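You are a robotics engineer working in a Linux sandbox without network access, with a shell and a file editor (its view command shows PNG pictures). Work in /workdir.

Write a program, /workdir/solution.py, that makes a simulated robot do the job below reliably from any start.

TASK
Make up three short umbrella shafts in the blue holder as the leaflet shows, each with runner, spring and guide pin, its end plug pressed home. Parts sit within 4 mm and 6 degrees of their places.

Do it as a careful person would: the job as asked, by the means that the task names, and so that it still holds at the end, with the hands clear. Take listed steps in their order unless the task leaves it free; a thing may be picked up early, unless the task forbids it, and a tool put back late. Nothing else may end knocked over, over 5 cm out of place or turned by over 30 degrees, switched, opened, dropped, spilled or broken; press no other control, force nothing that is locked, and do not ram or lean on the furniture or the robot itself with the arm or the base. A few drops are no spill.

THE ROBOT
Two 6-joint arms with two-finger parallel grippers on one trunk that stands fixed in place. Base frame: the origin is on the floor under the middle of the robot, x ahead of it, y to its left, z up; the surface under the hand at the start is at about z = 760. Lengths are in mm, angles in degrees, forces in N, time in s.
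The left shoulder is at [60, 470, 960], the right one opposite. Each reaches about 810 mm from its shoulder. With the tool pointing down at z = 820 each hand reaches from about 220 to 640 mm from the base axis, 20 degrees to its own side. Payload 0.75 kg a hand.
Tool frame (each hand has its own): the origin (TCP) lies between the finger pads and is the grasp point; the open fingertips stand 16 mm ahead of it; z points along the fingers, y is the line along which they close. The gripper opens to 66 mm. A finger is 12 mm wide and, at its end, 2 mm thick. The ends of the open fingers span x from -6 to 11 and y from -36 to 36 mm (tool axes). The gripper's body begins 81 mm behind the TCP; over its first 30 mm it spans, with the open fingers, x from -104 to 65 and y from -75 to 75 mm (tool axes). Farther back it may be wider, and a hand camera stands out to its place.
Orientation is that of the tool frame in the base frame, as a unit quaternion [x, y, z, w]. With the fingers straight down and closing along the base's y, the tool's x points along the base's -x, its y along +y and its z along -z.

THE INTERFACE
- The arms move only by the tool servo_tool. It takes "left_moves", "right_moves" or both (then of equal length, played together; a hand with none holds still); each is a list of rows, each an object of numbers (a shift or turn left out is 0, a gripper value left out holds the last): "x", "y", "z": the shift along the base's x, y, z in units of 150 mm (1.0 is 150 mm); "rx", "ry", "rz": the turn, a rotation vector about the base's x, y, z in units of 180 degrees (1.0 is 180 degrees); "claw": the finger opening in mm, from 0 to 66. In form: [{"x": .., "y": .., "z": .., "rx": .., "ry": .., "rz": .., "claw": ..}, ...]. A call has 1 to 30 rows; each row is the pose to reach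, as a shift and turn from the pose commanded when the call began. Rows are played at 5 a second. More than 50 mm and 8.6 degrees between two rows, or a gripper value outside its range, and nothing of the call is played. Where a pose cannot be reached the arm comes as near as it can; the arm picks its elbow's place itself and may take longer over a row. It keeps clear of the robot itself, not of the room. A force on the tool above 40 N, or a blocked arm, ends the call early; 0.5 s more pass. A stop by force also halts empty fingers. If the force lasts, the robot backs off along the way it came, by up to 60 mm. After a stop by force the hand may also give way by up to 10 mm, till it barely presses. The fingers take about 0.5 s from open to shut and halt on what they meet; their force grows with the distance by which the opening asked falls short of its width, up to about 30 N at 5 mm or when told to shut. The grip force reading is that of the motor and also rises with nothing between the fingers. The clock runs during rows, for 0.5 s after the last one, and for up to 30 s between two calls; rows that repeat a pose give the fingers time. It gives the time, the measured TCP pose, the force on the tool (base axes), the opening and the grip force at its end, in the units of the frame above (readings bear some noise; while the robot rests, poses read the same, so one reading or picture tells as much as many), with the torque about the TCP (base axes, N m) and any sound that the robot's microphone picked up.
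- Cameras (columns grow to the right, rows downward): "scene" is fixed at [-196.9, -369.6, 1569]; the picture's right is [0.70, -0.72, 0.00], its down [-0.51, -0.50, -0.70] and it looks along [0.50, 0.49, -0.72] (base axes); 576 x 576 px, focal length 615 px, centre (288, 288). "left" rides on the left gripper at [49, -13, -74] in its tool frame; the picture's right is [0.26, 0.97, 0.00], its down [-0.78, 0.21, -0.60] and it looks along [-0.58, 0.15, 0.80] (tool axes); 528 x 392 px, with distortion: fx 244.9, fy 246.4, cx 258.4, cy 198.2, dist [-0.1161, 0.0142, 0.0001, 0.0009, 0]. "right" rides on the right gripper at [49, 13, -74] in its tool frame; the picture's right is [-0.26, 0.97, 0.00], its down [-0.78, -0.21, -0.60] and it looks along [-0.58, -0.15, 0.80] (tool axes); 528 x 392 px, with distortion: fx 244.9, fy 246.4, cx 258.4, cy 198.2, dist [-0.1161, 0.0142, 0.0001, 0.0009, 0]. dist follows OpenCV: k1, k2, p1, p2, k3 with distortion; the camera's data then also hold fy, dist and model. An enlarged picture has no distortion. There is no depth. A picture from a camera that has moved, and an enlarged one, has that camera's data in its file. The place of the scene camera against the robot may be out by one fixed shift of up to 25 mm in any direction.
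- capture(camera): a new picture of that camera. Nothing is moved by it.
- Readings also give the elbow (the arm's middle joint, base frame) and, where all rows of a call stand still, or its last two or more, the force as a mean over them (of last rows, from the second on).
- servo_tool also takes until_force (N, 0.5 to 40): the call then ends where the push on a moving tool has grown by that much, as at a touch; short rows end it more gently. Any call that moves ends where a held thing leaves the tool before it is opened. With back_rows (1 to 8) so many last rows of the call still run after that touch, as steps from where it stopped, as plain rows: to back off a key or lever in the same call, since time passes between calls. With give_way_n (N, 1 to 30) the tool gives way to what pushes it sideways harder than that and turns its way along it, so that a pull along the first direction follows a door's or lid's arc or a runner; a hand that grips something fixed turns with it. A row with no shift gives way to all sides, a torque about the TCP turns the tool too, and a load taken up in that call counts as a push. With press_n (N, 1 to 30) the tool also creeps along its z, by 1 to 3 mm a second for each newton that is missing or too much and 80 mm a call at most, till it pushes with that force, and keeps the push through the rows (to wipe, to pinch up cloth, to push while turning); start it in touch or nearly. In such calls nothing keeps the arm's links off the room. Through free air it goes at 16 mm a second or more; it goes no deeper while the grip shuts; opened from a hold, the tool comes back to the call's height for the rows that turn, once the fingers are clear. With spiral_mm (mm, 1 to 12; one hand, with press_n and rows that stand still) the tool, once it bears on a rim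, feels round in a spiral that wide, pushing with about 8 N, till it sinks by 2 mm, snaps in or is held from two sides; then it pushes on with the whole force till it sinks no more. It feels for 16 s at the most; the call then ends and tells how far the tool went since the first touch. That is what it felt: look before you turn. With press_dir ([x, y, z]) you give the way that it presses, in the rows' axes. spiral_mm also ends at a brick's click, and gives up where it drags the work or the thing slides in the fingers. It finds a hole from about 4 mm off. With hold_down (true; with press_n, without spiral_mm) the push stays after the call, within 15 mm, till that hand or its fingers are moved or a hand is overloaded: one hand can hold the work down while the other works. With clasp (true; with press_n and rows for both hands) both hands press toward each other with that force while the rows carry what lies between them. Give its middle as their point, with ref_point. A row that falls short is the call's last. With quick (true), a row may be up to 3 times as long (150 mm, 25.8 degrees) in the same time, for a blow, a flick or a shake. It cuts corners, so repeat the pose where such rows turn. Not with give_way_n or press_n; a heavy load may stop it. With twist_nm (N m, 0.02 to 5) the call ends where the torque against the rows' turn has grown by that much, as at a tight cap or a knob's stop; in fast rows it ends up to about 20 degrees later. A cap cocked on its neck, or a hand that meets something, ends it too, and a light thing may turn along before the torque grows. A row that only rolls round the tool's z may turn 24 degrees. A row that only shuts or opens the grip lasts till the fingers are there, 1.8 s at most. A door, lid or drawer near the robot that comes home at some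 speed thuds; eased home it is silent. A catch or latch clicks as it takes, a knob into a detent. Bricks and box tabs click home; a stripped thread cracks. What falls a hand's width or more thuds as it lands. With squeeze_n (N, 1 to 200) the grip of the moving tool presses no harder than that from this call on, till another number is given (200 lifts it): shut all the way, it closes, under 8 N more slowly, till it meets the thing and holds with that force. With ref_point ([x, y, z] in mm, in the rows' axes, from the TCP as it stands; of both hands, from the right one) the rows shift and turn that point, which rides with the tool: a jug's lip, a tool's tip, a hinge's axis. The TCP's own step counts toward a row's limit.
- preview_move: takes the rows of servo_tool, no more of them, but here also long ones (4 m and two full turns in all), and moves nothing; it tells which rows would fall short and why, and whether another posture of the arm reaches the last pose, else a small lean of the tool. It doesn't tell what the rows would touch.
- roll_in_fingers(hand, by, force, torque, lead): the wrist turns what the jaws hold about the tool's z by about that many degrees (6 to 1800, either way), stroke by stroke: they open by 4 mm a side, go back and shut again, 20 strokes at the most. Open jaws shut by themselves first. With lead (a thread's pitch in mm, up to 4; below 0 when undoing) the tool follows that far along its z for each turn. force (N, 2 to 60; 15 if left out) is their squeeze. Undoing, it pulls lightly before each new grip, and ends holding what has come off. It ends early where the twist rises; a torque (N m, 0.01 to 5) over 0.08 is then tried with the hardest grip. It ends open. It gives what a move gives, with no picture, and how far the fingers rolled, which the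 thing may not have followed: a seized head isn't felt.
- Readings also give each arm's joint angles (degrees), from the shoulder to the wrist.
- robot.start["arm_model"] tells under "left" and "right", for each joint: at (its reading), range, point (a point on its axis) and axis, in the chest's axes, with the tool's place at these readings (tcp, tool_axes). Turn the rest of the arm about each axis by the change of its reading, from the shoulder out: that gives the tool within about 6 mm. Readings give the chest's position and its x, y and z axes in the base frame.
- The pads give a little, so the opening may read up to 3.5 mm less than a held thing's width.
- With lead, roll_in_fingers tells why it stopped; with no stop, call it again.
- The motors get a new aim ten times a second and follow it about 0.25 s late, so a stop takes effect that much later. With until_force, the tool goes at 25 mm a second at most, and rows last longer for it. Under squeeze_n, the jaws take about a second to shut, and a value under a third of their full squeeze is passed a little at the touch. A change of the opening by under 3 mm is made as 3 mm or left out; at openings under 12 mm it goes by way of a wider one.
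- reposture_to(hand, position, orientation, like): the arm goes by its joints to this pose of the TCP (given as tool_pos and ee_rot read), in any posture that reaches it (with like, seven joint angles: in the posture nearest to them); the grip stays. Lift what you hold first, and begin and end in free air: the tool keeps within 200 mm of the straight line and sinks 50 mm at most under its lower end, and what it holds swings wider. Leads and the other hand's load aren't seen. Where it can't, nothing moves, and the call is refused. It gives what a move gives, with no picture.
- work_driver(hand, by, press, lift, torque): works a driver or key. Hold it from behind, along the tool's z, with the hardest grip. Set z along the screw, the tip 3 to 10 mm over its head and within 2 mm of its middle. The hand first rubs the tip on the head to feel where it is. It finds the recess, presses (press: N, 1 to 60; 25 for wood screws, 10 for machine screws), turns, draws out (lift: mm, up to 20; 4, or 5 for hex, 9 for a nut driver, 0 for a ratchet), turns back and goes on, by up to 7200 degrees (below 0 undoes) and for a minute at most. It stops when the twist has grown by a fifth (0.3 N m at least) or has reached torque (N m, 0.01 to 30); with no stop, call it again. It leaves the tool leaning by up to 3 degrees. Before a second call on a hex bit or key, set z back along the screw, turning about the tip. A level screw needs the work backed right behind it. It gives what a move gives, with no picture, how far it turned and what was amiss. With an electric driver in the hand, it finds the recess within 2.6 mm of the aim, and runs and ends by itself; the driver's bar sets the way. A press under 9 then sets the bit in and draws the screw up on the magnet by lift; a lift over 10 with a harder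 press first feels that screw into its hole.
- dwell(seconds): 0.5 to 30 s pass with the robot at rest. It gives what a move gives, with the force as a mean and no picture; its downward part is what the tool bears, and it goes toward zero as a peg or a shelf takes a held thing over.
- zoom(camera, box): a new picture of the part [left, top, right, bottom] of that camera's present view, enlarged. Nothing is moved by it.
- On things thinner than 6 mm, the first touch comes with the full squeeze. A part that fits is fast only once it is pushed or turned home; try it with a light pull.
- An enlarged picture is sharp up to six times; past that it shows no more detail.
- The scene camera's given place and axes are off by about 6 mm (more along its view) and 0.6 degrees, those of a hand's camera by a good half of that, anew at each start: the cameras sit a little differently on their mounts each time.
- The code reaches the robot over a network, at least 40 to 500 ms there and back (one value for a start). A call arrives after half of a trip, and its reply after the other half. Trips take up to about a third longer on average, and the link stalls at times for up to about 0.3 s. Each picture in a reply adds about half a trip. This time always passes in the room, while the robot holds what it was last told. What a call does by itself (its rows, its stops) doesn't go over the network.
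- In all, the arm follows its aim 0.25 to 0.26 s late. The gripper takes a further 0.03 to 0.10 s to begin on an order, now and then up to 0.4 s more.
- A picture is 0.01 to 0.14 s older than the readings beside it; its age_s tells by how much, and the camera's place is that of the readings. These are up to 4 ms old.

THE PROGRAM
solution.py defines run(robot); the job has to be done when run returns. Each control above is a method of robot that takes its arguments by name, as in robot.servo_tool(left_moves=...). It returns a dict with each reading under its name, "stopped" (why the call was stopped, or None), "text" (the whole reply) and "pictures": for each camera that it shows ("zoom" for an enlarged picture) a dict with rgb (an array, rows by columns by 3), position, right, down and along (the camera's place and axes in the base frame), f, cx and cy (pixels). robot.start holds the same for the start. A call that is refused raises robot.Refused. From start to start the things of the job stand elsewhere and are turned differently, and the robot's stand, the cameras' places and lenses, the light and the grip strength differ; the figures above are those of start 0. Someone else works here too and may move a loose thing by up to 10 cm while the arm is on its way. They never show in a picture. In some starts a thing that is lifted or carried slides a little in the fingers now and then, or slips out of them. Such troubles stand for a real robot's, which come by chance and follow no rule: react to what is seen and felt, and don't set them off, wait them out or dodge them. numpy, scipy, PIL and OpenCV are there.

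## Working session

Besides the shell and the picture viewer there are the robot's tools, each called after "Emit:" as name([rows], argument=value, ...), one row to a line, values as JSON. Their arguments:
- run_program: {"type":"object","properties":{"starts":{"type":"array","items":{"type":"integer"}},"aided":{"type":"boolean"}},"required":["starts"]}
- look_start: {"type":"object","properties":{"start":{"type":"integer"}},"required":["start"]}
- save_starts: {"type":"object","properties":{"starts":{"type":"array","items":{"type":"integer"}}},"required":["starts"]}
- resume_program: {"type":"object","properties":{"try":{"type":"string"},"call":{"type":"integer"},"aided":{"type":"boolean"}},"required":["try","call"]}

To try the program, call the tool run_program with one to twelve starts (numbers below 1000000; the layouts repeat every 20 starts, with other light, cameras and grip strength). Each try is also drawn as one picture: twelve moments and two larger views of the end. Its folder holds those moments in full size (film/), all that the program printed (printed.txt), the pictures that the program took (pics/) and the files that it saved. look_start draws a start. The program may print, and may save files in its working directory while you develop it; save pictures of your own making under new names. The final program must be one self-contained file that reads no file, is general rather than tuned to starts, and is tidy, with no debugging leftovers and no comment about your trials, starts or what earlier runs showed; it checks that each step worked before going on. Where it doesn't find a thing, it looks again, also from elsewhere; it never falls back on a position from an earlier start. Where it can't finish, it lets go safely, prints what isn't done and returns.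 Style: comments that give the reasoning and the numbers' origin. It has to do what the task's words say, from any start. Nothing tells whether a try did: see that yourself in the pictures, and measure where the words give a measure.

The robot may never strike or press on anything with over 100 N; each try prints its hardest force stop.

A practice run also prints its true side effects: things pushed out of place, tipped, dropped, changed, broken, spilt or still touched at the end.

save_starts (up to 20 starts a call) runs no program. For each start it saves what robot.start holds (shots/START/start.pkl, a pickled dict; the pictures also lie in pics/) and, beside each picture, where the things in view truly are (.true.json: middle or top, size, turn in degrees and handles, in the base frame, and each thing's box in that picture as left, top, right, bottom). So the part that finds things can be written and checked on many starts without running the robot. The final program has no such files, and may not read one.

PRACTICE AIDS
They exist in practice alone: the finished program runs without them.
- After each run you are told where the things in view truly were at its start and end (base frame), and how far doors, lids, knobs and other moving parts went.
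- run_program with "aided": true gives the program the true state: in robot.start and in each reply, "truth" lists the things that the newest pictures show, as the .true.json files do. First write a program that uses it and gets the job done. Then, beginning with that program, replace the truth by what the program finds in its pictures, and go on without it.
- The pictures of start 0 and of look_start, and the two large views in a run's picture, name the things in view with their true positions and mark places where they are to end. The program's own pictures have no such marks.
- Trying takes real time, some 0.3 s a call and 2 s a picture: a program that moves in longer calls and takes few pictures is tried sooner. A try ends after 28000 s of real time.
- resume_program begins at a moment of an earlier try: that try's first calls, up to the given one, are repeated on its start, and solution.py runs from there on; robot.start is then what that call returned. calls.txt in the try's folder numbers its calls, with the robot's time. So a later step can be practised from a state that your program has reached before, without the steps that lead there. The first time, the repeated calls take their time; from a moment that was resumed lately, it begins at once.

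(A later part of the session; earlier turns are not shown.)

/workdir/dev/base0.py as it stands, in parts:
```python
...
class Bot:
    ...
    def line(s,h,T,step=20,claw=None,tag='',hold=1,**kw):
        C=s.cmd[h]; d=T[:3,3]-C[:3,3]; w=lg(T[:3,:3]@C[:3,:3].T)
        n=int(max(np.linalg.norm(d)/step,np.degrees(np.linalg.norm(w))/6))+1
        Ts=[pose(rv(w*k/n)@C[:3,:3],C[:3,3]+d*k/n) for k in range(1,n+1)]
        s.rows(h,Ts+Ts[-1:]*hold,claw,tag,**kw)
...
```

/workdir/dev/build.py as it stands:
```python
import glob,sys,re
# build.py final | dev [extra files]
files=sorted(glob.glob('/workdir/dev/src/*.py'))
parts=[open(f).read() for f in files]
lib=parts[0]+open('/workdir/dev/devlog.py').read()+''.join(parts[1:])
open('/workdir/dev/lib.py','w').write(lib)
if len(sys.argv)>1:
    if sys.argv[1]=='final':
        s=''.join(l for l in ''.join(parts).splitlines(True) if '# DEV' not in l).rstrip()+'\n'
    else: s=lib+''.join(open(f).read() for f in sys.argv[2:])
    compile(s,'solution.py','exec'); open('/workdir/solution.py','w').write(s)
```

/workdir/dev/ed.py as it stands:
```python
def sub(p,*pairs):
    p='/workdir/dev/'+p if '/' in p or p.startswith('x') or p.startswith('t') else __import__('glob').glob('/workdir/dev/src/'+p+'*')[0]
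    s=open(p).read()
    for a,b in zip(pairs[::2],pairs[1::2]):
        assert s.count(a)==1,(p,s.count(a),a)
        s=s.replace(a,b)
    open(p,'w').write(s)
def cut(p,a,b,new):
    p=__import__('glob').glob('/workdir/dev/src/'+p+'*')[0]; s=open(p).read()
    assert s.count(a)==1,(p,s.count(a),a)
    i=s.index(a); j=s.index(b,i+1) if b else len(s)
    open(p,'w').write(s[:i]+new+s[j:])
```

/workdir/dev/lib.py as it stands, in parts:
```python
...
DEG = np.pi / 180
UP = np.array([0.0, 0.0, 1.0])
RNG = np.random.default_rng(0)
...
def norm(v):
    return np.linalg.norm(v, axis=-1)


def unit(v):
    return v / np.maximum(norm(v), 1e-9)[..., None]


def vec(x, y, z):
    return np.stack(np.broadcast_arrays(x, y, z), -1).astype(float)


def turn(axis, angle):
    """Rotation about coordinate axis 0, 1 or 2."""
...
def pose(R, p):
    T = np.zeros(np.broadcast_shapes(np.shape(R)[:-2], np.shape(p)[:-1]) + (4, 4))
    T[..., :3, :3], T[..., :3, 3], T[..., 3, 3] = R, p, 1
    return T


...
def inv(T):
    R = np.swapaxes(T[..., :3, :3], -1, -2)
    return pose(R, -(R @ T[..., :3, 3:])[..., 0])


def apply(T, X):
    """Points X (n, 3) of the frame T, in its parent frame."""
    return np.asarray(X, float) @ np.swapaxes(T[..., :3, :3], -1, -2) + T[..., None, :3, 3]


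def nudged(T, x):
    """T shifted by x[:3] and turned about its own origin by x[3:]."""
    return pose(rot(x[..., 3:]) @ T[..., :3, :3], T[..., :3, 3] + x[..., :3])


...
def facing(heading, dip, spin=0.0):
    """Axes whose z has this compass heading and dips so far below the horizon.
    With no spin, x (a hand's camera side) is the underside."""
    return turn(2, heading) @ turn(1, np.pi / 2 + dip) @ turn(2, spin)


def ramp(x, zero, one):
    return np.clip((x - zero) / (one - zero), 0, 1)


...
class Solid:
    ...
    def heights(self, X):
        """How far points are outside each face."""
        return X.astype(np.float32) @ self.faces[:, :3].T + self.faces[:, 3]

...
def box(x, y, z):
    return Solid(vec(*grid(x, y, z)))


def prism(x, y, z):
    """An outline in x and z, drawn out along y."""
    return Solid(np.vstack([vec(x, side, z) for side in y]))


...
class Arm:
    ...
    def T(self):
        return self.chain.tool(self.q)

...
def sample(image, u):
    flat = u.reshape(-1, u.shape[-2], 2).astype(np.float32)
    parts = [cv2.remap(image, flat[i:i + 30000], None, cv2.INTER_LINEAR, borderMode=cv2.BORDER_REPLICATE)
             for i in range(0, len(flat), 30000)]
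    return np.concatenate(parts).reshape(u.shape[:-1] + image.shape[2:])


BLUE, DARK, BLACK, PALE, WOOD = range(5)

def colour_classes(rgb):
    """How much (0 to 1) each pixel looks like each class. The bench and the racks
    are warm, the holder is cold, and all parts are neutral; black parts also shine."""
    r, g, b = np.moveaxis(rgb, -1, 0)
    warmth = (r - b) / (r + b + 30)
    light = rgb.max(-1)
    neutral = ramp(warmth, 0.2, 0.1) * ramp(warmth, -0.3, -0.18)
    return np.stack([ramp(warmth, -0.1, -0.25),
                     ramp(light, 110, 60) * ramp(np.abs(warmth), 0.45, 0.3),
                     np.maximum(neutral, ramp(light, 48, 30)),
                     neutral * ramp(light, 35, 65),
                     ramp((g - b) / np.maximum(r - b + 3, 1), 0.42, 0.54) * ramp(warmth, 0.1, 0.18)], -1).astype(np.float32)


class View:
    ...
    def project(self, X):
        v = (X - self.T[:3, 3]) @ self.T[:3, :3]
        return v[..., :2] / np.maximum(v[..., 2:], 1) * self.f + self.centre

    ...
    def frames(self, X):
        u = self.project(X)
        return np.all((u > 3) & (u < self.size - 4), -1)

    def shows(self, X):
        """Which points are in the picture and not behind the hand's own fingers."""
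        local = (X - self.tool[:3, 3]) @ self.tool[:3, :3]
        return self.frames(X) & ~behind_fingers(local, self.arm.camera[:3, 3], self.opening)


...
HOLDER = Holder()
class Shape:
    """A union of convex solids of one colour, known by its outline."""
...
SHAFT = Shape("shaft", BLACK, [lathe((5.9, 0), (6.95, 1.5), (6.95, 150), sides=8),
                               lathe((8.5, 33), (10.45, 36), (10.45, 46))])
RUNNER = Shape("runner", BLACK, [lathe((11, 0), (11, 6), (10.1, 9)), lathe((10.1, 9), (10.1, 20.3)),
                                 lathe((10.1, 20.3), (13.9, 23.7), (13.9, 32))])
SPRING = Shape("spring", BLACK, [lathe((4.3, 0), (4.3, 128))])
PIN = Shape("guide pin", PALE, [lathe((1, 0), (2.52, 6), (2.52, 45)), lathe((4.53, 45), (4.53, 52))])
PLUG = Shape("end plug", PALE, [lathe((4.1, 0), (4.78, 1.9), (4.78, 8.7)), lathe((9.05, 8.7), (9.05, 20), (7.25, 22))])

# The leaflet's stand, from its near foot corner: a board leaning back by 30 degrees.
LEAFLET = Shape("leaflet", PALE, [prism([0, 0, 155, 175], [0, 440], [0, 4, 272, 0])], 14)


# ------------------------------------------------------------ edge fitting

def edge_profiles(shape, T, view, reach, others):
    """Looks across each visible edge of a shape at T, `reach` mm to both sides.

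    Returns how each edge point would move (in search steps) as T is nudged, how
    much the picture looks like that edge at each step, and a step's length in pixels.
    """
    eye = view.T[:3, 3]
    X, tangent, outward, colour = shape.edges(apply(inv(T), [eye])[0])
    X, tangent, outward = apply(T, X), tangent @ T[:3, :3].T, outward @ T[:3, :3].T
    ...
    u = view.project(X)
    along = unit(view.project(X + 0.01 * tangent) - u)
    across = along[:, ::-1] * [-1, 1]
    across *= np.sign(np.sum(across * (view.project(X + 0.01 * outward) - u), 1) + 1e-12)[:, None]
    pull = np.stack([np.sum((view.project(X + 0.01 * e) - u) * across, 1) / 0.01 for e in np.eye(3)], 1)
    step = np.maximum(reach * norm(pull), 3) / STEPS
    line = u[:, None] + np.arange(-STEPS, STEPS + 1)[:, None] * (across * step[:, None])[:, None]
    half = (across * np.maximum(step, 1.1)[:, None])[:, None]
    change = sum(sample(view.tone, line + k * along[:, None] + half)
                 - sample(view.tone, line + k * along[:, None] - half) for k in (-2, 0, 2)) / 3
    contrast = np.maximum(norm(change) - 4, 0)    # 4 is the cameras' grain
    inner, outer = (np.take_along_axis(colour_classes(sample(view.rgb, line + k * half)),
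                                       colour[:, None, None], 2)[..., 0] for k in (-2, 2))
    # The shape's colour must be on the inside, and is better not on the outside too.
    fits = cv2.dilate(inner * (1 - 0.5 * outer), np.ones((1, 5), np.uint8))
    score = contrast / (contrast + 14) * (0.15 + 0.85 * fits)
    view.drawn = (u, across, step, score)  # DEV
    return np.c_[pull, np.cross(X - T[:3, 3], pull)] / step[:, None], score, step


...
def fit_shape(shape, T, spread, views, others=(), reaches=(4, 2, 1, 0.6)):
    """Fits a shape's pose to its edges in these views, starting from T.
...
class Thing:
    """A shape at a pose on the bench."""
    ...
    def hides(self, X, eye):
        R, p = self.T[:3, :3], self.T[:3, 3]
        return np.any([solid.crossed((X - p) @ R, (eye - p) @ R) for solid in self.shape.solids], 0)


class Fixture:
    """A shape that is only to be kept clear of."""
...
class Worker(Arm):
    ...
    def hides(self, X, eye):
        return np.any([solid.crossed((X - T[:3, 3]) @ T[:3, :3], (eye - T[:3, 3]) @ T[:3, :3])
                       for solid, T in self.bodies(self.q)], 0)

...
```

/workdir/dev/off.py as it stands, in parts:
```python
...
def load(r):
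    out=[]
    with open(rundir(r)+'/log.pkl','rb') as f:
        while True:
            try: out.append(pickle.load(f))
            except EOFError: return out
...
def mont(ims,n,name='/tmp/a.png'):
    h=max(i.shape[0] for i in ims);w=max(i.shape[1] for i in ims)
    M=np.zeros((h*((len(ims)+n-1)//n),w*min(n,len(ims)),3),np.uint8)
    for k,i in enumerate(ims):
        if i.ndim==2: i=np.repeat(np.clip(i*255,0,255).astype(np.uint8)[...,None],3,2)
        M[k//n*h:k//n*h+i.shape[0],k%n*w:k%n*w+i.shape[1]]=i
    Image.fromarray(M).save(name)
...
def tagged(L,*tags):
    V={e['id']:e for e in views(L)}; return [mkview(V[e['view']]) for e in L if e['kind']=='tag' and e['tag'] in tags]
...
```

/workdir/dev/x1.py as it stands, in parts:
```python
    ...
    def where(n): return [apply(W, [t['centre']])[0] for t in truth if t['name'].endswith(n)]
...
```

Emit:
run_program(starts=[20,21,22,24,25,26,27,28,30,31], aided=true)

```text
start 20: the program ran to its end; ended at 233 s after 84 calls; force stops 0; side effects: none; picture: runs/014_start20/film.png
truly, at the start (base frame, mm): short shaft middle [266.0, 257.0, 780.0], turned -4.0 degrees; wide runner middle [348.0, 98.0, 776.0], turned 176.0 degrees; short spring middle [283.0, -237.0, 780.0], turned 5.0 degrees; white guide pin middle [411.0, -139.0, 790.0], turned -84.0 degrees; short shaft middle [303.0, 254.0, 780.0], turned -4.0 degrees; wide runner middle [349.0, 17.0, 776.0], turned 81.0 degrees; short spring middle [320.0, -233.0, 780.0], turned 5.0 degrees; white guide pin middle [416.0, -183.0, 790.0], turned -84.0 degrees; short shaft middle [340.0, 252.0, 780.0], turned -4.0 degrees; wide runner middle [334.0, -77.0, 776.0], turned -177.0 degrees; short spring middle [357.0, -230.0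, 780.0], turned 5.0 degrees; white guide pin middle [420.0, -228.0, 790.0], turned -84.0 degrees; grey end plug middle [264.0, 119.0, 769.0], turned 133.0 degrees; grey end plug middle [308.0, 3.0, 769.0], turned -171.0 degrees; grey end plug middle [282.0, -138.0, 769.0], turned -179.0 degrees; wooden plug block middle [272.0, 30.0, 768.0], turned -90.0 degrees
truly, at the end (base frame, mm): short shaft middle [266.0, 257.0, 780.0], turned -4.0 degrees; wide runner middle [348.0, 98.0, 776.0], turned 176.0 degrees; short spring middle [283.0, -237.0, 780.0], turned 5.0 degrees; white guide pin middle [411.0, -139.0, 790.0], turned -84.0 degrees; short shaft middle [303.0, 254.0, 780.0], turned -4.0 degrees; wide runner middle [349.0, 17.0, 776.0], turned 81.0 degrees; short spring middle [320.0, -233.0, 780.0], turned 5.0 degrees; white guide pin middle [416.0, -183.0, 790.0], turned -84.0 degrees; short shaft middle [340.0, 252.0, 780.0], turned -4.0 degrees; wide runner middle [350.0, -26.0, 776.0], turned -180.0 degrees; short spring middle [357.0, -230.0, 780.0], turned 5.0 degrees; white guide pin middle [420.0, -228.0, 790.0], turned -84.0 degrees; grey end plug middle [264.0, 119.0, 769.0], turned 133.0 degrees; grey end plug middle [308.0, 3.0, 769.0], turned -171.0 degrees; grey end plug middle [282.0, -138.0, 769.0], turned -179.0 degrees; leaflet middle [493.0, 364.0, 893.0], turned -96.0 degrees

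start 21: the program ran to its end; ended at 270 s after 86 calls; force stops 0; side effects: none; picture: runs/014_start21/film.png
truly, at the start (base frame, mm): short shaft middle [269.0, 266.0, 780.0], turned 0.0 degrees; wide runner middle [323.0, 149.0, 776.0], turned 30.0 degrees; short spring middle [279.0, -217.0, 780.0], turned -14.0 degrees; white guide pin middle [429.0, -126.0, 790.0], turned -90.0 degrees; short shaft middle [306.0, 266.0, 780.0], turned 0.0 degrees; wide runner middle [470.0, 56.0, 776.0], turned -54.0 degrees; short spring middle [315.0, -225.0, 780.0], turned -14.0 degrees; white guide pin middle [429.0, -171.0, 790.0], turned -90.0 degrees; short shaft middle [343.0, 265.0, 780.0], turned 0.0 degrees; wide runner middle [327.0, 9.0, 776.0], turned -76.0 degrees; short spring middle [351.0, -234.0, 780.0], turned -14.0 degrees; white guide pin middle [429.0, -216.0, 790.0], turned -90.0 degrees; grey end plug middle [351.0, 74.0, 769.0], turned -6.0 degrees; grey end plug middle [341.0, 34.0, 769.0], turned -16.0 degrees; grey end plug middle [366.0, -40.0, 771.0], turned 151.0 degrees; wooden spring rest middle [315.0, -225.0, 771.0], turned -104.0 degrees
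truly, at the end (base frame, mm): short shaft middle [269.0, 266.0, 780.0], turned 0.0 degrees; wide runner middle [323.0, 149.0, 776.0], turned 30.0 degrees; short spring middle [279.0, -217.0, 780.0], turned -14.0 degrees; white guide pin middle [429.0, -126.0, 790.0], turned -90.0 degrees; short shaft middle [306.0, 266.0, 780.0], turned 0.0 degrees; wide runner middle [470.0, 56.0, 776.0], turned -54.0 degrees; short spring middle [315.0, -225.0, 780.0], turned -14.0 degrees; white guide pin middle [429.0, -171.0, 790.0], turned -90.0 degrees; short shaft middle [343.0, 265.0, 780.0], turned 0.0 degrees; wide runner middle [327.0, 9.0, 776.0], turned -76.0 degrees; short spring middle [351.0, -234.0, 780.0], turned -14.0 degrees; white guide pin middle [429.0, -216.0, 790.0], turned -90.0 degrees; grey end plug middle [351.0, 74.0, 769.0], turned -6.0 degrees; grey end plug middle [341.0, 34.0, 769.0], turned -16.0 degrees; grey end plug middle [366.0, -40.0, 771.0], turned 151.0 degrees; leaflet middle [493.0, 385.0, 893.0], turned -90.0 degrees

start 22: the program ran to its end; ended at 245 s after 81 calls; force stops 0; side effects: none; picture: runs/014_start22/film.png
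truly, at the start (base frame, mm): short shaft middle [357.0, 220.0, 780.0], turned 1.0 degrees; wide runner middle [425.0, 31.0, 776.0], turned -107.0 degrees; short spring middle [370.0, -222.0, 780.0], turned -12.0 degrees; white guide pin middle [511.0, -190.0, 790.0], turned -85.0 degrees; short shaft middle [394.0, 221.0, 780.0], turned 1.0 degrees; wide runner middle [455.0, -57.0, 776.0], turned 64.0 degrees; short spring middle [407.0, -230.0, 780.0], turned -12.0 degrees; white guide pin middle [514.0, -234.0, 790.0], turned -85.0 degrees; short shaft middle [431.0, 221.0, 780.0], turned 1.0 degrees; wide runner middle [371.0, -126.0, 776.0], turned 81.0 degrees; short spring middle [443.0, -237.0, 780.0], turned -12.0 degrees; white guide pin middle [518.0, -279.0, 790.0], turned -85.0 degrees; grey end plug middle [404.0, 83.0, 769.0], turned 176.0 degrees; grey end plug middle [372.0, -20.0, 778.0], turned -90.0 degrees; grey end plug middle [418.0, -128.0, 769.0], turned -164.0 degrees; wooden spring rest middle [407.0, -230.0, 771.0], turned -102.0 degrees
truly, at the end (base frame, mm): short shaft middle [357.0, 220.0, 780.0], turned 1.0 degrees; wide runner middle [425.0, 31.0, 776.0], turned -107.0 degrees; short spring middle [370.0, -222.0, 780.0], turned -12.0 degrees; white guide pin middle [511.0, -190.0, 790.0], turned -85.0 degrees; short shaft middle [394.0, 221.0, 780.0], turned 1.0 degrees; wide runner middle [455.0, -57.0, 776.0], turned 64.0 degrees; short spring middle [407.0, -230.0, 780.0], turned -12.0 degrees; white guide pin middle [514.0, -234.0, 790.0], turned -85.0 degrees; short shaft middle [431.0, 221.0, 780.0], turned 1.0 degrees; wide runner middle [371.0, -126.0, 776.0], turned 81.0 degrees; short spring middle [443.0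, -237.0, 780.0], turned -12.0 degrees; white guide pin middle [518.0, -279.0, 790.0], turned -85.0 degrees; grey end plug middle [404.0, 83.0, 769.0], turned 176.0 degrees; grey end plug middle [372.0, -20.0, 778.0], turned -90.0 degrees; grey end plug middle [418.0, -128.0, 769.0], turned -164.0 degrees; leaflet middle [590.0, 322.0, 893.0], turned -94.0 degrees

start 24: the program ran to its end; ended at 253 s after 85 calls; force stops 0; side effects: none; picture: runs/014_start24/film.png
truly, at the start (base frame, mm): short shaft middle [322.0, 335.0, 780.0], turned -1.0 degrees; wide runner middle [317.0, 199.0, 776.0], turned 86.0 degrees; short spring middle [327.0, -117.0, 780.0], turned -5.0 degrees; white guide pin middle [459.0, -65.0, 790.0], turned -82.0 degrees; short shaft middle [359.0, 335.0, 780.0], turned -1.0 degrees; wide runner middle [393.0, 127.0, 776.0], turned -104.0 degrees; short spring middle [364.0, -120.0, 780.0], turned -5.0 degrees; white guide pin middle [465.0, -109.0, 790.0], turned -82.0 degrees; short shaft middle [396.0, 334.0, 780.0], turned -1.0 degrees; wide runner middle [406.0, 7.0, 776.0], turned 59.0 degrees; short spring middle [401.0, -123.0, 780.0], turned -5.0 degrees; white guide pin middle [472.0, -154.0, 790.0], turned -82.0 degrees; grey end plug middle [396.0, 217.0, 769.0], turned -46.0 degrees; grey end plug middle [337.0, 88.0, 778.0], turned -86.0 degrees; grey end plug middle [318.0, -22.0, 769.0], turned -131.0 degrees; leaflet middle [537.0, 430.0, 893.0], turned -93.0 degrees
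truly, at the end (base frame, mm): short shaft middle [322.0, 335.0, 780.0], turned -1.0 degrees; wide runner middle [317.0, 199.0, 776.0], turned 86.0 degrees; short spring middle [327.0, -117.0, 780.0], turned -5.0 degrees; white guide pin middle [459.0, -65.0, 790.0], turned -82.0 degrees; short shaft middle [359.0, 335.0, 780.0], turned -1.0 degrees; wide runner middle [393.0, 127.0, 776.0], turned -104.0 degrees; short spring middle [364.0, -120.0, 780.0], turned -5.0 degrees; white guide pin middle [465.0, -109.0, 790.0], turned -82.0 degrees; short shaft middle [396.0, 334.0, 780.0], turned -1.0 degrees; wide runner middle [406.0, 7.0, 776.0], turned 59.0 degrees; short spring middle [401.0, -123.0, 780.0], turned -5.0 degrees; white guide pin middle [472.0, -154.0, 790.0], turned -82.0 degrees; grey end plug middle [396.0, 217.0, 769.0], turned -46.0 degrees; grey end plug middle [337.0, 88.0, 778.0], turned -86.0 degrees; grey end plug middle [318.0, -22.0, 769.0], turned -131.0 degrees; leaflet middle [537.0, 430.0, 893.0], turned -93.0 degrees

start 25: the program ran to its end; ended at 276 s after 89 calls; force stops 0; side effects: none; picture: runs/014_start25/film.png
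truly, at the start (base frame, mm): short shaft middle [263.0, 260.0, 780.0], turned -2.0 degrees; wide runner middle [336.0, 83.0, 776.0], turned -52.0 degrees; short spring middle [280.0, -177.0, 780.0], turned 5.0 degrees; white guide pin middle [437.0, -111.0, 790.0], turned -90.0 degrees; short shaft middle [300.0, 259.0, 780.0], turned -2.0 degrees; wide runner middle [321.0, -5.0, 776.0], turned -107.0 degrees; short spring middle [316.0, -174.0, 780.0], turned 5.0 degrees; white guide pin middle [437.0, -156.0, 790.0], turned -90.0 degrees; short shaft middle [337.0, 257.0, 780.0], turned -2.0 degrees; wide runner middle [310.0, -57.0, 776.0], turned -30.0 degrees; short spring middle [353.0, -171.0, 780.0], turned 5.0 degrees; white guide pin middle [437.0, -201.0, 790.0], turned -90.0 degrees; grey end plug middle [258.0, 140.0, 778.0], turned -81.0 degrees; grey end plug middle [265.0, 95.0, 778.0], turned -81.0 degrees; grey end plug middle [240.0, -42.0, 769.0], turned 173.0 degrees; wooden plug block middle [265.0, 95.0, 768.0], turned -81.0 degrees
truly, at the end (base frame, mm): short shaft middle [263.0, 260.0, 780.0], turned -2.0 degrees; wide runner middle [336.0, 83.0, 776.0], turned -52.0 degrees; short spring middle [280.0, -177.0, 780.0], turned 5.0 degrees; white guide pin middle [437.0, -111.0, 790.0], turned -90.0 degrees; short shaft middle [300.0, 259.0, 780.0], turned -2.0 degrees; wide runner middle [321.0, -5.0, 776.0], turned -107.0 degrees; short spring middle [316.0, -174.0, 780.0], turned 5.0 degrees; white guide pin middle [437.0, -156.0, 790.0], turned -90.0 degrees; short shaft middle [337.0, 257.0, 780.0], turned -2.0 degrees; wide runner middle [310.0, -57.0, 776.0], turned -30.0 degrees; short spring middle [353.0, -171.0, 780.0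], turned 5.0 degrees; white guide pin middle [437.0, -201.0, 790.0], turned -90.0 degrees; grey end plug middle [258.0, 140.0, 778.0], turned -81.0 degrees; grey end plug middle [265.0, 95.0, 778.0], turned -81.0 degrees; grey end plug middle [240.0, -42.0, 769.0], turned 173.0 degrees; leaflet middle [494.0, 369.0, 893.0], turned -92.0 degrees

start 26: the program ran to its end; ended at 264 s after 84 calls; force stops 0; side effects: none; picture: runs/014_start26/film.png
truly, at the start (base frame, mm): short shaft middle [256.0, 258.0, 780.0], turned -1.0 degrees; wide runner middle [470.0, 70.0, 776.0], turned 121.0 degrees; short spring middle [284.0, -233.0, 780.0], turned 17.0 degrees; white guide pin middle [437.0, -151.0, 790.0], turned -93.0 degrees; short shaft middle [293.0, 257.0, 780.0], turned -1.0 degrees; wide runner middle [351.0, 52.0, 776.0], turned -83.0 degrees; short spring middle [319.0, -221.0, 780.0], turned 17.0 degrees; white guide pin middle [435.0, -196.0, 790.0], turned -93.0 degrees; short shaft middle [330.0, 256.0, 780.0], turned -1.0 degrees; wide runner middle [395.0, -86.0, 776.0], turned 162.0 degrees; short spring middle [355.0, -210.0, 780.0], turned 17.0 degrees; white guide pin middle [433.0, -241.0, 790.0], turned -93.0 degrees; grey end plug middle [321.0, 149.0, 769.0], turned -180.0 degrees; grey end plug middle [276.0, 46.0, 778.0], turned -91.0 degrees; grey end plug middle [335.0, -16.0, 769.0], turned 71.0 degrees; wooden shaft rest middle [293.0, 257.0, 771.0], turned -91.0 degrees
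truly, at the end (base frame, mm): short shaft middle [256.0, 258.0, 780.0], turned -1.0 degrees; wide runner middle [470.0, 70.0, 776.0], turned 121.0 degrees; short spring middle [284.0, -233.0, 780.0], turned 17.0 degrees; white guide pin middle [437.0, -151.0, 790.0], turned -93.0 degrees; short shaft middle [293.0, 257.0, 780.0], turned -1.0 degrees; wide runner middle [351.0, 52.0, 776.0], turned -83.0 degrees; short spring middle [319.0, -221.0, 780.0], turned 17.0 degrees; white guide pin middle [435.0, -196.0, 790.0], turned -93.0 degrees; short shaft middle [330.0, 256.0, 780.0], turned -1.0 degrees; wide runner middle [395.0, -86.0, 776.0], turned 162.0 degrees; short spring middle [355.0, -210.0, 780.0], turned 17.0 degrees; white guide pin middle [433.0, -241.0, 790.0], turned -93.0 degrees; grey end plug middle [321.0, 149.0, 769.0], turned -180.0 degrees; grey end plug middle [276.0, 46.0, 778.0], turned -91.0 degrees; grey end plug middle [335.0, -16.0, 769.0], turned 71.0 degrees; leaflet middle [480.0, 380.0, 893.0], turned -88.0 degrees

start 27: the program ran to its end; ended at 217 s after 82 calls; force stops 0; side effects: none; picture: runs/014_start27/film.png
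truly, at the start (base frame, mm): short shaft middle [281.0, 279.0, 780.0], turned -8.0 degrees; wide runner middle [478.0, 113.0, 776.0], turned 105.0 degrees; short spring middle [261.0, -191.0, 780.0], turned 8.0 degrees; white guide pin middle [432.0, -124.0, 790.0], turned -88.0 degrees; short shaft middle [317.0, 274.0, 780.0], turned -8.0 degrees; wide runner middle [333.0, -15.0, 776.0], turned -92.0 degrees; short spring middle [298.0, -186.0, 780.0], turned 8.0 degrees; white guide pin middle [433.0, -169.0, 790.0], turned -88.0 degrees; short shaft middle [354.0, 268.0, 780.0], turned -8.0 degrees; wide runner middle [266.0, -50.0, 776.0], turned 169.0 degrees; short spring middle [335.0, -180.0, 780.0], turned 8.0 degrees; white guide pin middle [435.0, -214.0, 790.0], turned -88.0 degrees; grey end plug middle [355.0, 71.0, 769.0], turned -152.0 degrees; grey end plug middle [269.0, 65.0, 778.0], turned -97.0 degrees; grey end plug middle [329.0, -86.0, 769.0], turned 64.0 degrees; wooden spring rest middle [298.0, -186.0, 771.0], turned -82.0 degrees
truly, at the end (base frame, mm): short shaft middle [281.0, 279.0, 780.0], turned -8.0 degrees; wide runner middle [478.0, 113.0, 776.0], turned 105.0 degrees; short spring middle [261.0, -191.0, 780.0], turned 8.0 degrees; white guide pin middle [432.0, -124.0, 790.0], turned -88.0 degrees; short shaft middle [317.0, 274.0, 780.0], turned -8.0 degrees; wide runner middle [333.0, -15.0, 776.0], turned -92.0 degrees; short spring middle [298.0, -186.0, 780.0], turned 8.0 degrees; white guide pin middle [433.0, -169.0, 790.0], turned -88.0 degrees; short shaft middle [354.0, 268.0, 780.0], turned -8.0 degrees; wide runner middle [266.0, -50.0, 776.0], turned 169.0 degrees; short spring middle [335.0, -180.0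, 780.0], turned 8.0 degrees; white guide pin middle [435.0, -214.0, 790.0], turned -88.0 degrees; grey end plug middle [355.0, 71.0, 769.0], turned -152.0 degrees; grey end plug middle [269.0, 65.0, 778.0], turned -97.0 degrees; grey end plug middle [329.0, -86.0, 769.0], turned 64.0 degrees; leaflet middle [492.0, 370.0, 893.0], turned -91.0 degrees

start 28: the program ran to its end; ended at 266 s after 84 calls; force stops 0; side effects: none; picture: runs/014_start28/film.png
truly, at the start (base frame, mm): short shaft middle [269.0, 296.0, 780.0], turned -1.0 degrees; wide runner middle [342.0, 80.0, 776.0], turned -179.0 degrees; short spring middle [253.0, -203.0, 780.0], turned 2.0 degrees; white guide pin middle [426.0, -142.0, 790.0], turned -102.0 degrees; short shaft middle [306.0, 296.0, 780.0], turned -1.0 degrees; wide runner middle [336.0, 33.0, 776.0], turned -91.0 degrees; short spring middle [290.0, -202.0, 780.0], turned 2.0 degrees; white guide pin middle [417.0, -186.0, 790.0], turned -102.0 degrees; short shaft middle [343.0, 295.0, 780.0], turned -1.0 degrees; wide runner middle [333.0, -23.0, 776.0], turned 119.0 degrees; short spring middle [327.0, -201.0, 780.0], turned 2.0 degrees; white guide pin middle [408.0, -231.0, 790.0], turned -102.0 degrees; grey end plug middle [349.0, 185.0, 769.0], turned 15.0 degrees; grey end plug middle [261.0, 66.0, 778.0], turned -93.0 degrees; grey end plug middle [340.0, -81.0, 769.0], turned 178.0 degrees; leaflet middle [493.0, 370.0, 893.0], turned -90.0 degrees
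truly, at the end (base frame, mm): short shaft middle [269.0, 296.0, 780.0], turned -1.0 degrees; wide runner middle [342.0, 80.0, 776.0], turned -179.0 degrees; short spring middle [253.0, -203.0, 780.0], turned 2.0 degrees; white guide pin middle [426.0, -142.0, 790.0], turned -102.0 degrees; short shaft middle [306.0, 296.0, 780.0], turned -1.0 degrees; wide runner middle [336.0, 33.0, 776.0], turned -91.0 degrees; short spring middle [290.0, -202.0, 780.0], turned 2.0 degrees; white guide pin middle [417.0, -186.0, 790.0], turned -102.0 degrees; short shaft middle [343.0, 295.0, 780.0], turned -1.0 degrees; wide runner middle [333.0, -23.0, 776.0], turned 119.0 degrees; short spring middle [327.0, -201.0, 780.0], turned 2.0 degrees; white guide pin middle [408.0, -231.0, 790.0], turned -102.0 degrees; grey end plug middle [349.0, 185.0, 769.0], turned 15.0 degrees; grey end plug middle [261.0, 66.0, 778.0], turned -93.0 degrees; grey end plug middle [340.0, -81.0, 769.0], turned 178.0 degrees; leaflet middle [493.0, 370.0, 893.0], turned -90.0 degrees

start 30: the program ran to its end; ended at 248 s after 86 calls; force stops 0; side effects: none; picture: runs/014_start30/film.png
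truly, at the start (base frame, mm): short shaft middle [299.0, 264.0, 780.0], turned 4.0 degrees; wide runner middle [535.0, 145.0, 776.0], turned -138.0 degrees; short spring middle [307.0, -141.0, 780.0], turned 4.0 degrees; white guide pin middle [446.0, -89.0, 790.0], turned -91.0 degrees; short shaft middle [336.0, 267.0, 780.0], turned 4.0 degrees; wide runner middle [370.0, 114.0, 776.0], turned -121.0 degrees; short spring middle [343.0, -139.0, 780.0], turned 4.0 degrees; white guide pin middle [445.0, -134.0, 790.0], turned -91.0 degrees; short shaft middle [373.0, 269.0, 780.0], turned 4.0 degrees; wide runner middle [378.0, 28.0, 776.0], turned 74.0 degrees; short spring middle [380.0, -136.0, 780.0], turned 4.0 degrees; white guide pin middle [445.0, -179.0, 790.0], turned -91.0 degrees; grey end plug middle [452.0, 32.0, 777.0], turned -153.0 degrees; grey end plug middle [305.0, 78.0, 778.0], turned -90.0 degrees; grey end plug middle [344.0, -43.0, 769.0], turned 161.0 degrees; wooden spring rest middle [343.0, -139.0, 771.0], turned -86.0 degrees
truly, at the end (base frame, mm): short shaft middle [299.0, 264.0, 780.0], turned 4.0 degrees; wide runner middle [535.0, 145.0, 776.0], turned -138.0 degrees; short spring middle [307.0, -141.0, 780.0], turned 4.0 degrees; white guide pin middle [446.0, -89.0, 790.0], turned -91.0 degrees; short shaft middle [336.0, 267.0, 780.0], turned 4.0 degrees; wide runner middle [370.0, 114.0, 776.0], turned -121.0 degrees; short spring middle [343.0, -139.0, 780.0], turned 4.0 degrees; white guide pin middle [445.0, -134.0, 790.0], turned -91.0 degrees; short shaft middle [373.0, 269.0, 780.0], turned 4.0 degrees; wide runner middle [378.0, 28.0, 776.0], turned 74.0 degrees; short spring middle [380.0, -136.0, 780.0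], turned 4.0 degrees; white guide pin middle [445.0, -179.0, 790.0], turned -91.0 degrees; grey end plug middle [452.0, 32.0, 777.0], turned -153.0 degrees; grey end plug middle [305.0, 78.0, 778.0], turned -90.0 degrees; grey end plug middle [344.0, -43.0, 769.0], turned 161.0 degrees; leaflet middle [543.0, 435.0, 893.0], turned -90.0 degrees

start 31: the program ran to its end; ended at 246 s after 83 calls; force stops 0; side effects: none; picture: runs/014_start31/film.png
truly, at the start (base frame, mm): short shaft middle [332.0, 341.0, 780.0], turned 5.0 degrees; wide runner middle [501.0, 171.0, 776.0], turned -24.0 degrees; short spring middle [311.0, -108.0, 780.0], turned 1.0 degrees; white guide pin middle [449.0, -93.0, 790.0], turned -84.0 degrees; short shaft middle [369.0, 345.0, 780.0], turned 5.0 degrees; wide runner middle [341.0, 57.0, 776.0], turned -121.0 degrees; short spring middle [348.0, -107.0, 780.0], turned 1.0 degrees; white guide pin middle [454.0, -138.0, 790.0], turned -84.0 degrees; short shaft middle [405.0, 348.0, 780.0], turned 5.0 degrees; wide runner middle [458.0, -37.0, 776.0], turned 90.0 degrees; short spring middle [385.0, -106.0, 780.0], turned 1.0 degrees; white guide pin middle [458.0, -183.0, 790.0], turned -84.0 degrees; grey end plug middle [339.0, 156.0, 769.0], turned -103.0 degrees; grey end plug middle [400.0, 180.0, 778.0], turned -88.0 degrees; grey end plug middle [337.0, 7.0, 769.0], turned 107.0 degrees; wooden spring rest middle [348.0, -107.0, 771.0], turned -89.0 degrees
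truly, at the end (base frame, mm): short shaft middle [332.0, 341.0, 780.0], turned 5.0 degrees; wide runner middle [501.0, 171.0, 776.0], turned -24.0 degrees; short spring middle [311.0, -108.0, 780.0], turned 1.0 degrees; white guide pin middle [449.0, -93.0, 790.0], turned -84.0 degrees; short shaft middle [369.0, 345.0, 780.0], turned 5.0 degrees; wide runner middle [341.0, 57.0, 776.0], turned -121.0 degrees; short spring middle [348.0, -107.0, 780.0], turned 1.0 degrees; white guide pin middle [454.0, -138.0, 790.0], turned -84.0 degrees; short shaft middle [405.0, 348.0, 780.0], turned 5.0 degrees; wide runner middle [458.0, -37.0, 776.0], turned 90.0 degrees; short spring middle [385.0, -106.0, 780.0], turned 1.0 degrees; white guide pin middle [458.0, -183.0, 790.0], turned -84.0 degrees; grey end plug middle [339.0, 156.0, 769.0], turned -103.0 degrees; grey end plug middle [400.0, 180.0, 778.0], turned -88.0 degrees; grey end plug middle [337.0, 7.0, 769.0], turned 107.0 degrees; leaflet middle [543.0, 435.0, 893.0], turned -90.0 degrees
```

```bash
cd /workdir/dev; cat > src/50_chart.py <<'EOF'
# ----------------------------------------------------------- finding things

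class Chart:
    """Space above the bench in 2 mm cells, and how well all views agree that a cell is
    filled with each colour. Glare and shadows move from view to view and drop out."""
    CELL, LOW, SIZE = 2.0, np.array([-230.0, -440, 1]), (200, 440, 32)

    def __init__(self):
        self.count = np.zeros(self.SIZE[::-1], np.float32)
        self.doubt = np.zeros(self.SIZE[::-1] + (4,), np.float32)

    def add(self, view, screens):
        """Adds a view, but for where the fingers or these things are in the way."""
        eye = view.T[:3, 3]
        u, v = (np.arange(2, n, 4.0) for n in view.size)
        rays = unit(vec(u - view.centre[0], v[:, None] - view.centre[1], view.f)) @ view.T[:3, :3].T
        ground = eye + rays * eye[2] / np.maximum(-rays[..., 2:], 0.1)
        clear = view.shows(ground) & (rays[..., 2] < -0.45)
        for screen in screens:
            clear &= ~screen.hides(ground, eye)
        clear = cv2.resize(cv2.erode(clear.astype(np.float32), None), tuple(view.size))
        doubt = (1 - chart_colours(view)) ** 2 * clear[..., None]
        K = np.array([[view.f, 0, view.centre[0]], [0, view.f, view.centre[1]], [0, 0, 1]]) @ view.T[:3, :3].T
        for level in range(self.SIZE[2]):
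            H = K @ np.c_[np.eye(3)[:, :2] * self.CELL, self.LOW + level * self.CELL * UP - eye]
            for total, image in ((self.count, clear), (self.doubt, doubt)):
                total[level] += cv2.warpPerspective(image, H, self.SIZE[:2], flags=cv2.INTER_LINEAR | cv2.WARP_INVERSE_MAP)

    def filled(self, channel):
        """From 0 to 1 for each cell (x, y, z); below 0 where fewer than two views reach."""
        sure = 1 - np.sqrt(self.doubt[..., channel] / np.maximum(self.count, 1))
        return np.where(self.count > 1.5, sure, -1).T


def chart_colours(view):
    """Black, pale, wiry and wooden, with brightness judged against the bench's."""
    light = view.rgb.mean(-1)
    light = light / np.median(light[view.classes[..., BLACK] < 0.5])
    neutral = view.classes[..., BLACK]
    coil = 1.3 * view.f / view.T[2, 3]    # about a third of a spring's pitch, in pixels
    busy = np.abs(cv2.GaussianBlur(view.tone, (0, 0), coil) - view.tone).mean(-1)
    return np.dstack([neutral * ramp(light, 1.1, 0.85), neutral * ramp(light, 0.75, 1.0),
                      ramp(cv2.GaussianBlur(busy, (0, 0), coil), 2, 6) * ramp(cv2.GaussianBlur(neutral, (0, 0), coil), 0, 0.3),
                      view.classes[..., WOOD]]).astype(np.float32)


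EOF
cat >> off.py <<'EOF'
SURV=['14_20','14_21','14_22','7_3','14_24','14_25','14_26','14_27','14_28','14_30','14_31','7_12']
def truth(L):
    W=[e for e in L if e['kind']=='frame'][0]['W']; return [(t['name'] if 'name' in t else t,apply(W,[t['middle']])[0]) for t in L[0]['start']['truth']]
EOF
cat > t7.py <<'EOF'
from off import *
ims=[]
for r in ['14_21','14_30','7_12','14_26']:
    V=tagged(load(r),'survey'); t=time.time(); c=Chart()
    for v in V: c.add(v,[Thing(Fixture(HOLDER.solids[1:],5),np.eye(4))])
    print(time.time()-t)
    F=[c.filled(k) for k in range(4)]
    ims+= [np.dstack([np.clip(F[k][...,a:b].max(-1),0,1)*255 for k,a,b in ((0,8,14),(1,3,12),(2,9,11))]).astype(np.uint8), np.dstack([np.clip(F[3][...,7],0,1)*255,np.clip(F[1][...,26],0,1)*255,c.count[5].T*25]).clip(0,255).astype(np.uint8)]
mont([cv2.resize(i,None,fx=1.6,fy=1.6) for i in ims],2)
EOF
python3 t7.py
```

```text
0.9663405418395996
0.9148783683776855
0.9085025787353516
0.9188282489776611
```

View /tmp/a.png

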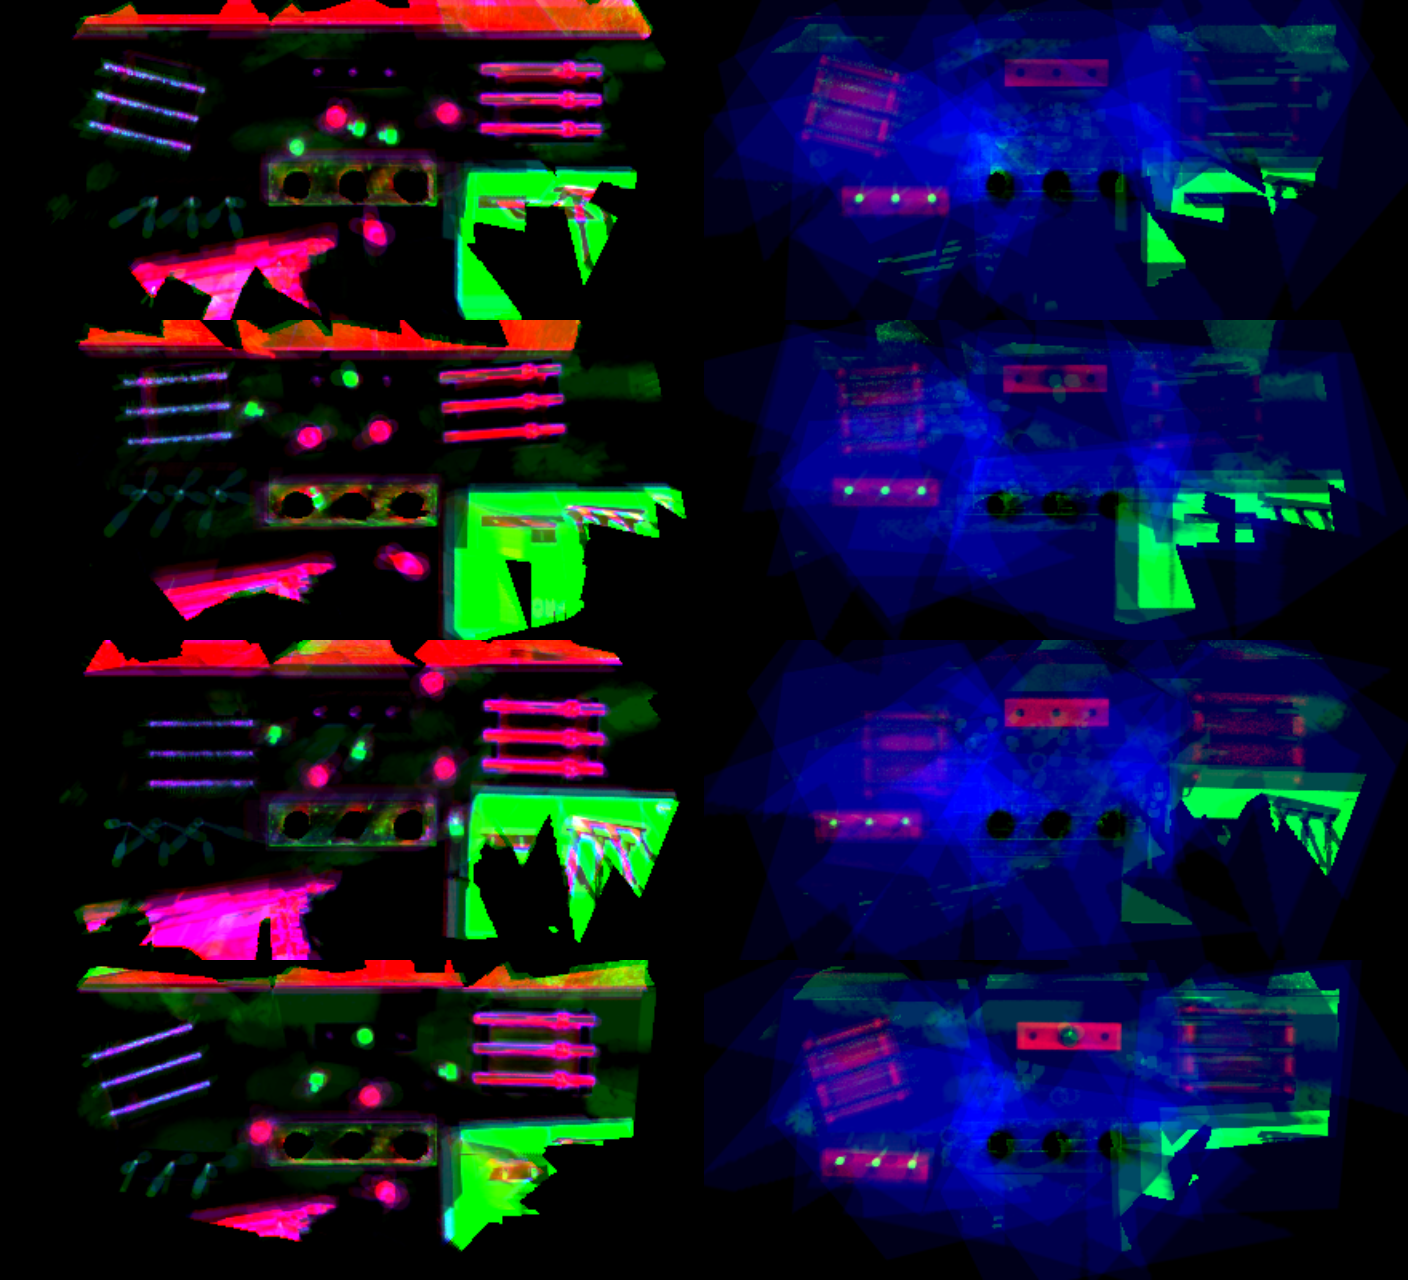

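```bash
cd /workdir/dev; python3 - <<'EOF'
from ed import *
sub('30','BLUE, DARK, BLACK, PALE, WOOD = range(5)','BLUE, DARK, BLACK, PALE = range(4)','''neutral * ramp(light, 35, 65),
                     ramp((g - b) / np.maximum(r - b + 3, 1), 0.42, 0.54) * ramp(warmth, 0.1, 0.18)], -1)''','''neutral * ramp(light, 35, 65)], -1)''')
sub('35','''    change = sum(sample(view.tone, line + k * along[:, None] + half)
                 - sample(view.tone, line + k * along[:, None] - half) for k in (-2, 0, 2)) / 3''','''    tone, classes = coil_picture(view, T) if shape is SPRING else (view.tone, view.classes)
    change = sum(sample(tone, line + k * along[:, None] + half)
                 - sample(tone, line + k * along[:, None] - half) for k in (-2, 0, 2)) / 3''',
'''    inner, outer = (np.take_along_axis(colour_classes(sample(view.rgb, line + k * half)),
                                       colour[:, None, None], 2)[..., 0] for k in (-2, 2))''','''    inner, outer = (sample(classes, line + k * half)[np.arange(len(X)), :, colour] for k in (-2, 2))''',
'def edge_profiles(','''def coil_picture(view, T):
    """A picture in which a spring lying roughly as T looks solid: along its axis,
    the difference between the lightest and the darkest of each turn."""
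    X = apply(T, vec(0, 0, np.arange(0, SPRING.length, COIL_PITCH)))
    turns = np.diff(view.project(X), axis=0) * view.frames(X)[1:, None]
    half = np.rint(0.65 * turns[norm(turns).argmax()]).astype(int)
    size = np.abs(half).max()
    stroke = cv2.line(np.zeros((2 * size + 1,) * 2, np.uint8), (size - half).tolist(), (size + half).tolist(), 1)
    ripple = cv2.morphologyEx(view.tone, cv2.MORPH_CLOSE, stroke) - cv2.morphologyEx(view.tone, cv2.MORPH_OPEN, stroke)
    return 90 * ripple / (ripple + 40), np.dstack([ramp(ripple.max(-1), 8, 25)] * 4)


def edge_profiles(''')
sub('33','PIN = Shape(','COIL_PITCH = 3.45\nPIN = Shape(')
cut('33',"# The leaflet's stand",None,'''# The leaflet's stand, from its near foot corner: a board leaning back by 30 degrees.
LEAFLET = Shape("leaflet", PALE, [prism([0, 0, 155, 175], [0, 440], [0, 4, 272, 0])], 14)
LEAFLET_FOOT = Shape("leaflet's foot", PALE, [box([0, 30], [0, 130], [0, 4])])
BLOCKS = [Shape("block", None, [box([-17, 17], [-65, 65], [0, height])]) for height in (24, 16)]
RESTS = {part: Shape("rest", None, [box([-52, 52], [-rail - 12, rail + 12], [0, 4])]
                     + [box([-52, 52], [y - 4, y + 4], [4, 22]) for y in (-rail, rail)])
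         for part, rail in ((SHAFT, 62), (SPRING, 45))}


''')
sub('50','''    coil = 1.3''','''    r, g, b = np.moveaxis(cv2.GaussianBlur(view.rgb, (0, 0), 1.5), -1, 0)
    yellow = (g - b) / np.maximum(r - b + 3, 1)
    coil = 1.3''','''    light = view.rgb.mean(-1)
    light = light / np.median(light[view.classes[..., BLACK] < 0.5])
    neutral = view.classes[..., BLACK]
''','''    light, neutral = view.rgb.mean(-1), view.classes[..., BLACK]
    warm = 1 - np.maximum(neutral, view.classes[..., BLUE])
    bench = warm >= warm.mean()
    light = light / np.median(light[bench])
''','view.classes[..., WOOD]]','warm * ramp(yellow - np.percentile(yellow[bench], 35), 0.06, 0.16)]',
'''def chart_colours(view):''','''def with_axis(axis):
    """Axes whose z points this way and whose y is level."""
    return facing(np.arctan2(axis[..., 1], axis[..., 0]), -np.arcsin(unit(axis)[..., 2].clip(-1, 1)))


@functools.cache
def template(shape):
    """Points inside a shape, and points in a shell around it."""
    X = RNG.uniform(shape.corners[0] - 7, shape.corners[-1] + 7, (40000, 3))
    out = np.min([solid.heights(X).max(1) for solid in shape.solids], 0)
    return X[out < -0.5][:120], X[(out > 2) & (out < 7)][:160]


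def best_match(filled, shape, tilts):
    """The pose, among random ones with these tilts, that has the shape's inside fullest
    and its shell emptiest, improved by trial and error; and its score, up to 1."""
    inside, shell = template(shape)
    middle, furniture = inside.mean(0), len(tilts) == 1
    cells = np.argwhere(filled > 0.6)
    if not len(cells):
        return 0.0, np.eye(4)

    def read(T, X):
        at = np.rint((apply(T, X) - Chart.LOW) / Chart.CELL).astype(int)
        return filled[tuple(np.clip(at, 0, np.array(Chart.SIZE) - 1).T)].T * (at[..., 2] >= 0)

    def score(T):
        around = read(T, shell)
        return np.maximum(read(T, inside), 0).mean(1) - np.where(around < 0, 0.7, around).mean(1)

    n = 5000
    R = turn(2, RNG.uniform(-np.pi, np.pi, n) * (0.08 if shape is LEAFLET_FOOT else 1)) @ turn(1, RNG.choice(tilts, n) * DEG)
    T = pose(R, Chart.LOW + RNG.choice(cells, n) * Chart.CELL) @ pose(np.eye(3), middle - RNG.choice(inside, n))
    back, reach = pose(np.eye(3), -middle), norm(inside - middle).max()
    free = np.array([1, 1, 0, 0, 0, 1 / reach] if furniture else [1, 1, 1, 1 / reach, 1 / reach, 1 / reach])
    if furniture:
        T[:, 2, 3] = middle[2]
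    for width in np.geomspace(5, 0.6, 12):
        T = T[np.argsort(-score(T @ back))[:40]]
        T = np.concatenate([T, nudged(np.repeat(T, 8, 0), RNG.standard_normal((320, 6)) * width * free * RNG.uniform(0.2, 1, (320, 1)))])
    scores = score(T @ back)
    return scores.max(), T[scores.argmax()] @ back


def chart_colours(view):''')
EOF
cat > t7.py <<'EOF'
from off import *
def erase(F,shape,T,m):
    c=np.argwhere(F>0); X=apply(inv(T),Chart.LOW+c*2.); k=np.all((X>shape.corners[0]-m)&(X<shape.corners[-1]+m),1); c,X=c[k],X[k]
    F[tuple(c[np.min([s.heights(X).max(1) for s in shape.solids],0)<m].T)]=0
def big(F):
    m=((F[...,5]>.5)|(F[...,5]<0)).astype(np.uint8); d=lambda n:cv2.getStructuringElement(cv2.MORPH_ELLIPSE,(n,n))
    return cv2.morphologyEx(m,cv2.MORPH_OPEN,d(21))>0
for r in sys.argv[1:]:
    L=load(r); V=tagged(L,'survey'); t=time.time(); c=Chart(); tr=truth(L); print(r)
    for v in V: c.add(v,[])
    F=[c.filled(k) for k in range(4)]
    s,T=best_match(F[1],LEAFLET_FOOT,[0]); print('leaflet %.2f'%s,T[:2,3],'%.1f'%(np.arctan2(T[1,0],T[0,0])/DEG),end=' ')
    for k in range(4): erase(F[k],LEAFLET,T,1)
    m=big(F[0])|big(F[1])
    for k in range(3): F[k][m]=-1
    for k in range(3):
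        s,T,b=max((best_match(F[3],b,[0])+(b,) for b in BLOCKS),key=lambda x:x[0]); erase(F[3],b,T,8); print('| block %.2f'%s,b.length,T[:2,3].round(),end='')
    print()
    for shape,k,tilts in ((SHAFT,0,[90,90]),(RUNNER,0,[0,0,90,180]),(PLUG,1,[0,90,90,180]),(PIN,1,[0,90]),(SPRING,2,[90,90])):
        print(shape.name,end=' ')
        for n in range(4):
            s,T=best_match(F[k],shape,tilts); mid=apply(T,[[0,0,shape.length/2]])[0]
            vs=[v for v in V if v.shows(mid[None])[0]]; flip=pose(turn(1,np.pi),[0,0,shape.length])
            a=min(.3,8/shape.length)
            fs=sorted([fit_shape(shape,pose(with_axis(t_[:3,2]),t_[:3,3]),[3,3,3,a,a,a],vs) for t_ in (T,T@flip)],key=lambda f:-f[2]); T2=fs[0][0]; mid2=apply(T2,[[0,0,shape.length/2]])[0]
            d=min((mid2-p for nm,p in tr if shape.name in nm and 'wood' not in nm),key=norm)
            print(f'| {s:.2f} {fs[0][2]:.2f}/{fs[1][2]:.2f} e{norm(d):.0f} m{norm(mid-mid2):.0f} t{np.arccos(T2[2,2])/DEG:.0f}',end=' ')
            if n<3:
                for j in range(3): erase(F[j],shape,T2,5)
        print()
    print(time.time()-t)
EOF
python3 t7.py 14_21 14_30 7_12
```

```text
Traceback (most recent call last):
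  File "/workdir/dev/t7.py", line 9, in <module>
    L=load(r); V=tagged(L,'survey'); t=time.time(); c=Chart(); tr=truth(L); print(r)
                                                                  ~~~~~^^^
  File "/workdir/dev/off.py", line 56, in truth
    W=[e for e in L if e['kind']=='frame'][0]['W']; return [(t['name'] if 'name' in t else t,apply(W,[t['middle']])[0]) for t in L[0]['start']['truth']]
                                                                                                      ~^^^^^^^^^^
KeyError: 'middle'
```

```bash
cd /workdir/dev; python3 -c "
from off import *
print(load('14_21')[0]['start']['truth'][:2])"
```

```text
[{'name': 'short shaft', 'centre': [269.0, 266.0, 780.0], 'size': [21.0, 21.0, 150.0], 'yaw': 0.0, 'tilt': 90, 'foot_top_z': [767.0, 794.0]}, {'name': 'wide runner', 'centre': [323.0, 149.0, 776.0], 'size': [28.0, 28.0, 32.0], 'yaw': 30.0, 'tilt': 0, 'foot_top_z': [760.0, 792.0]}]
```

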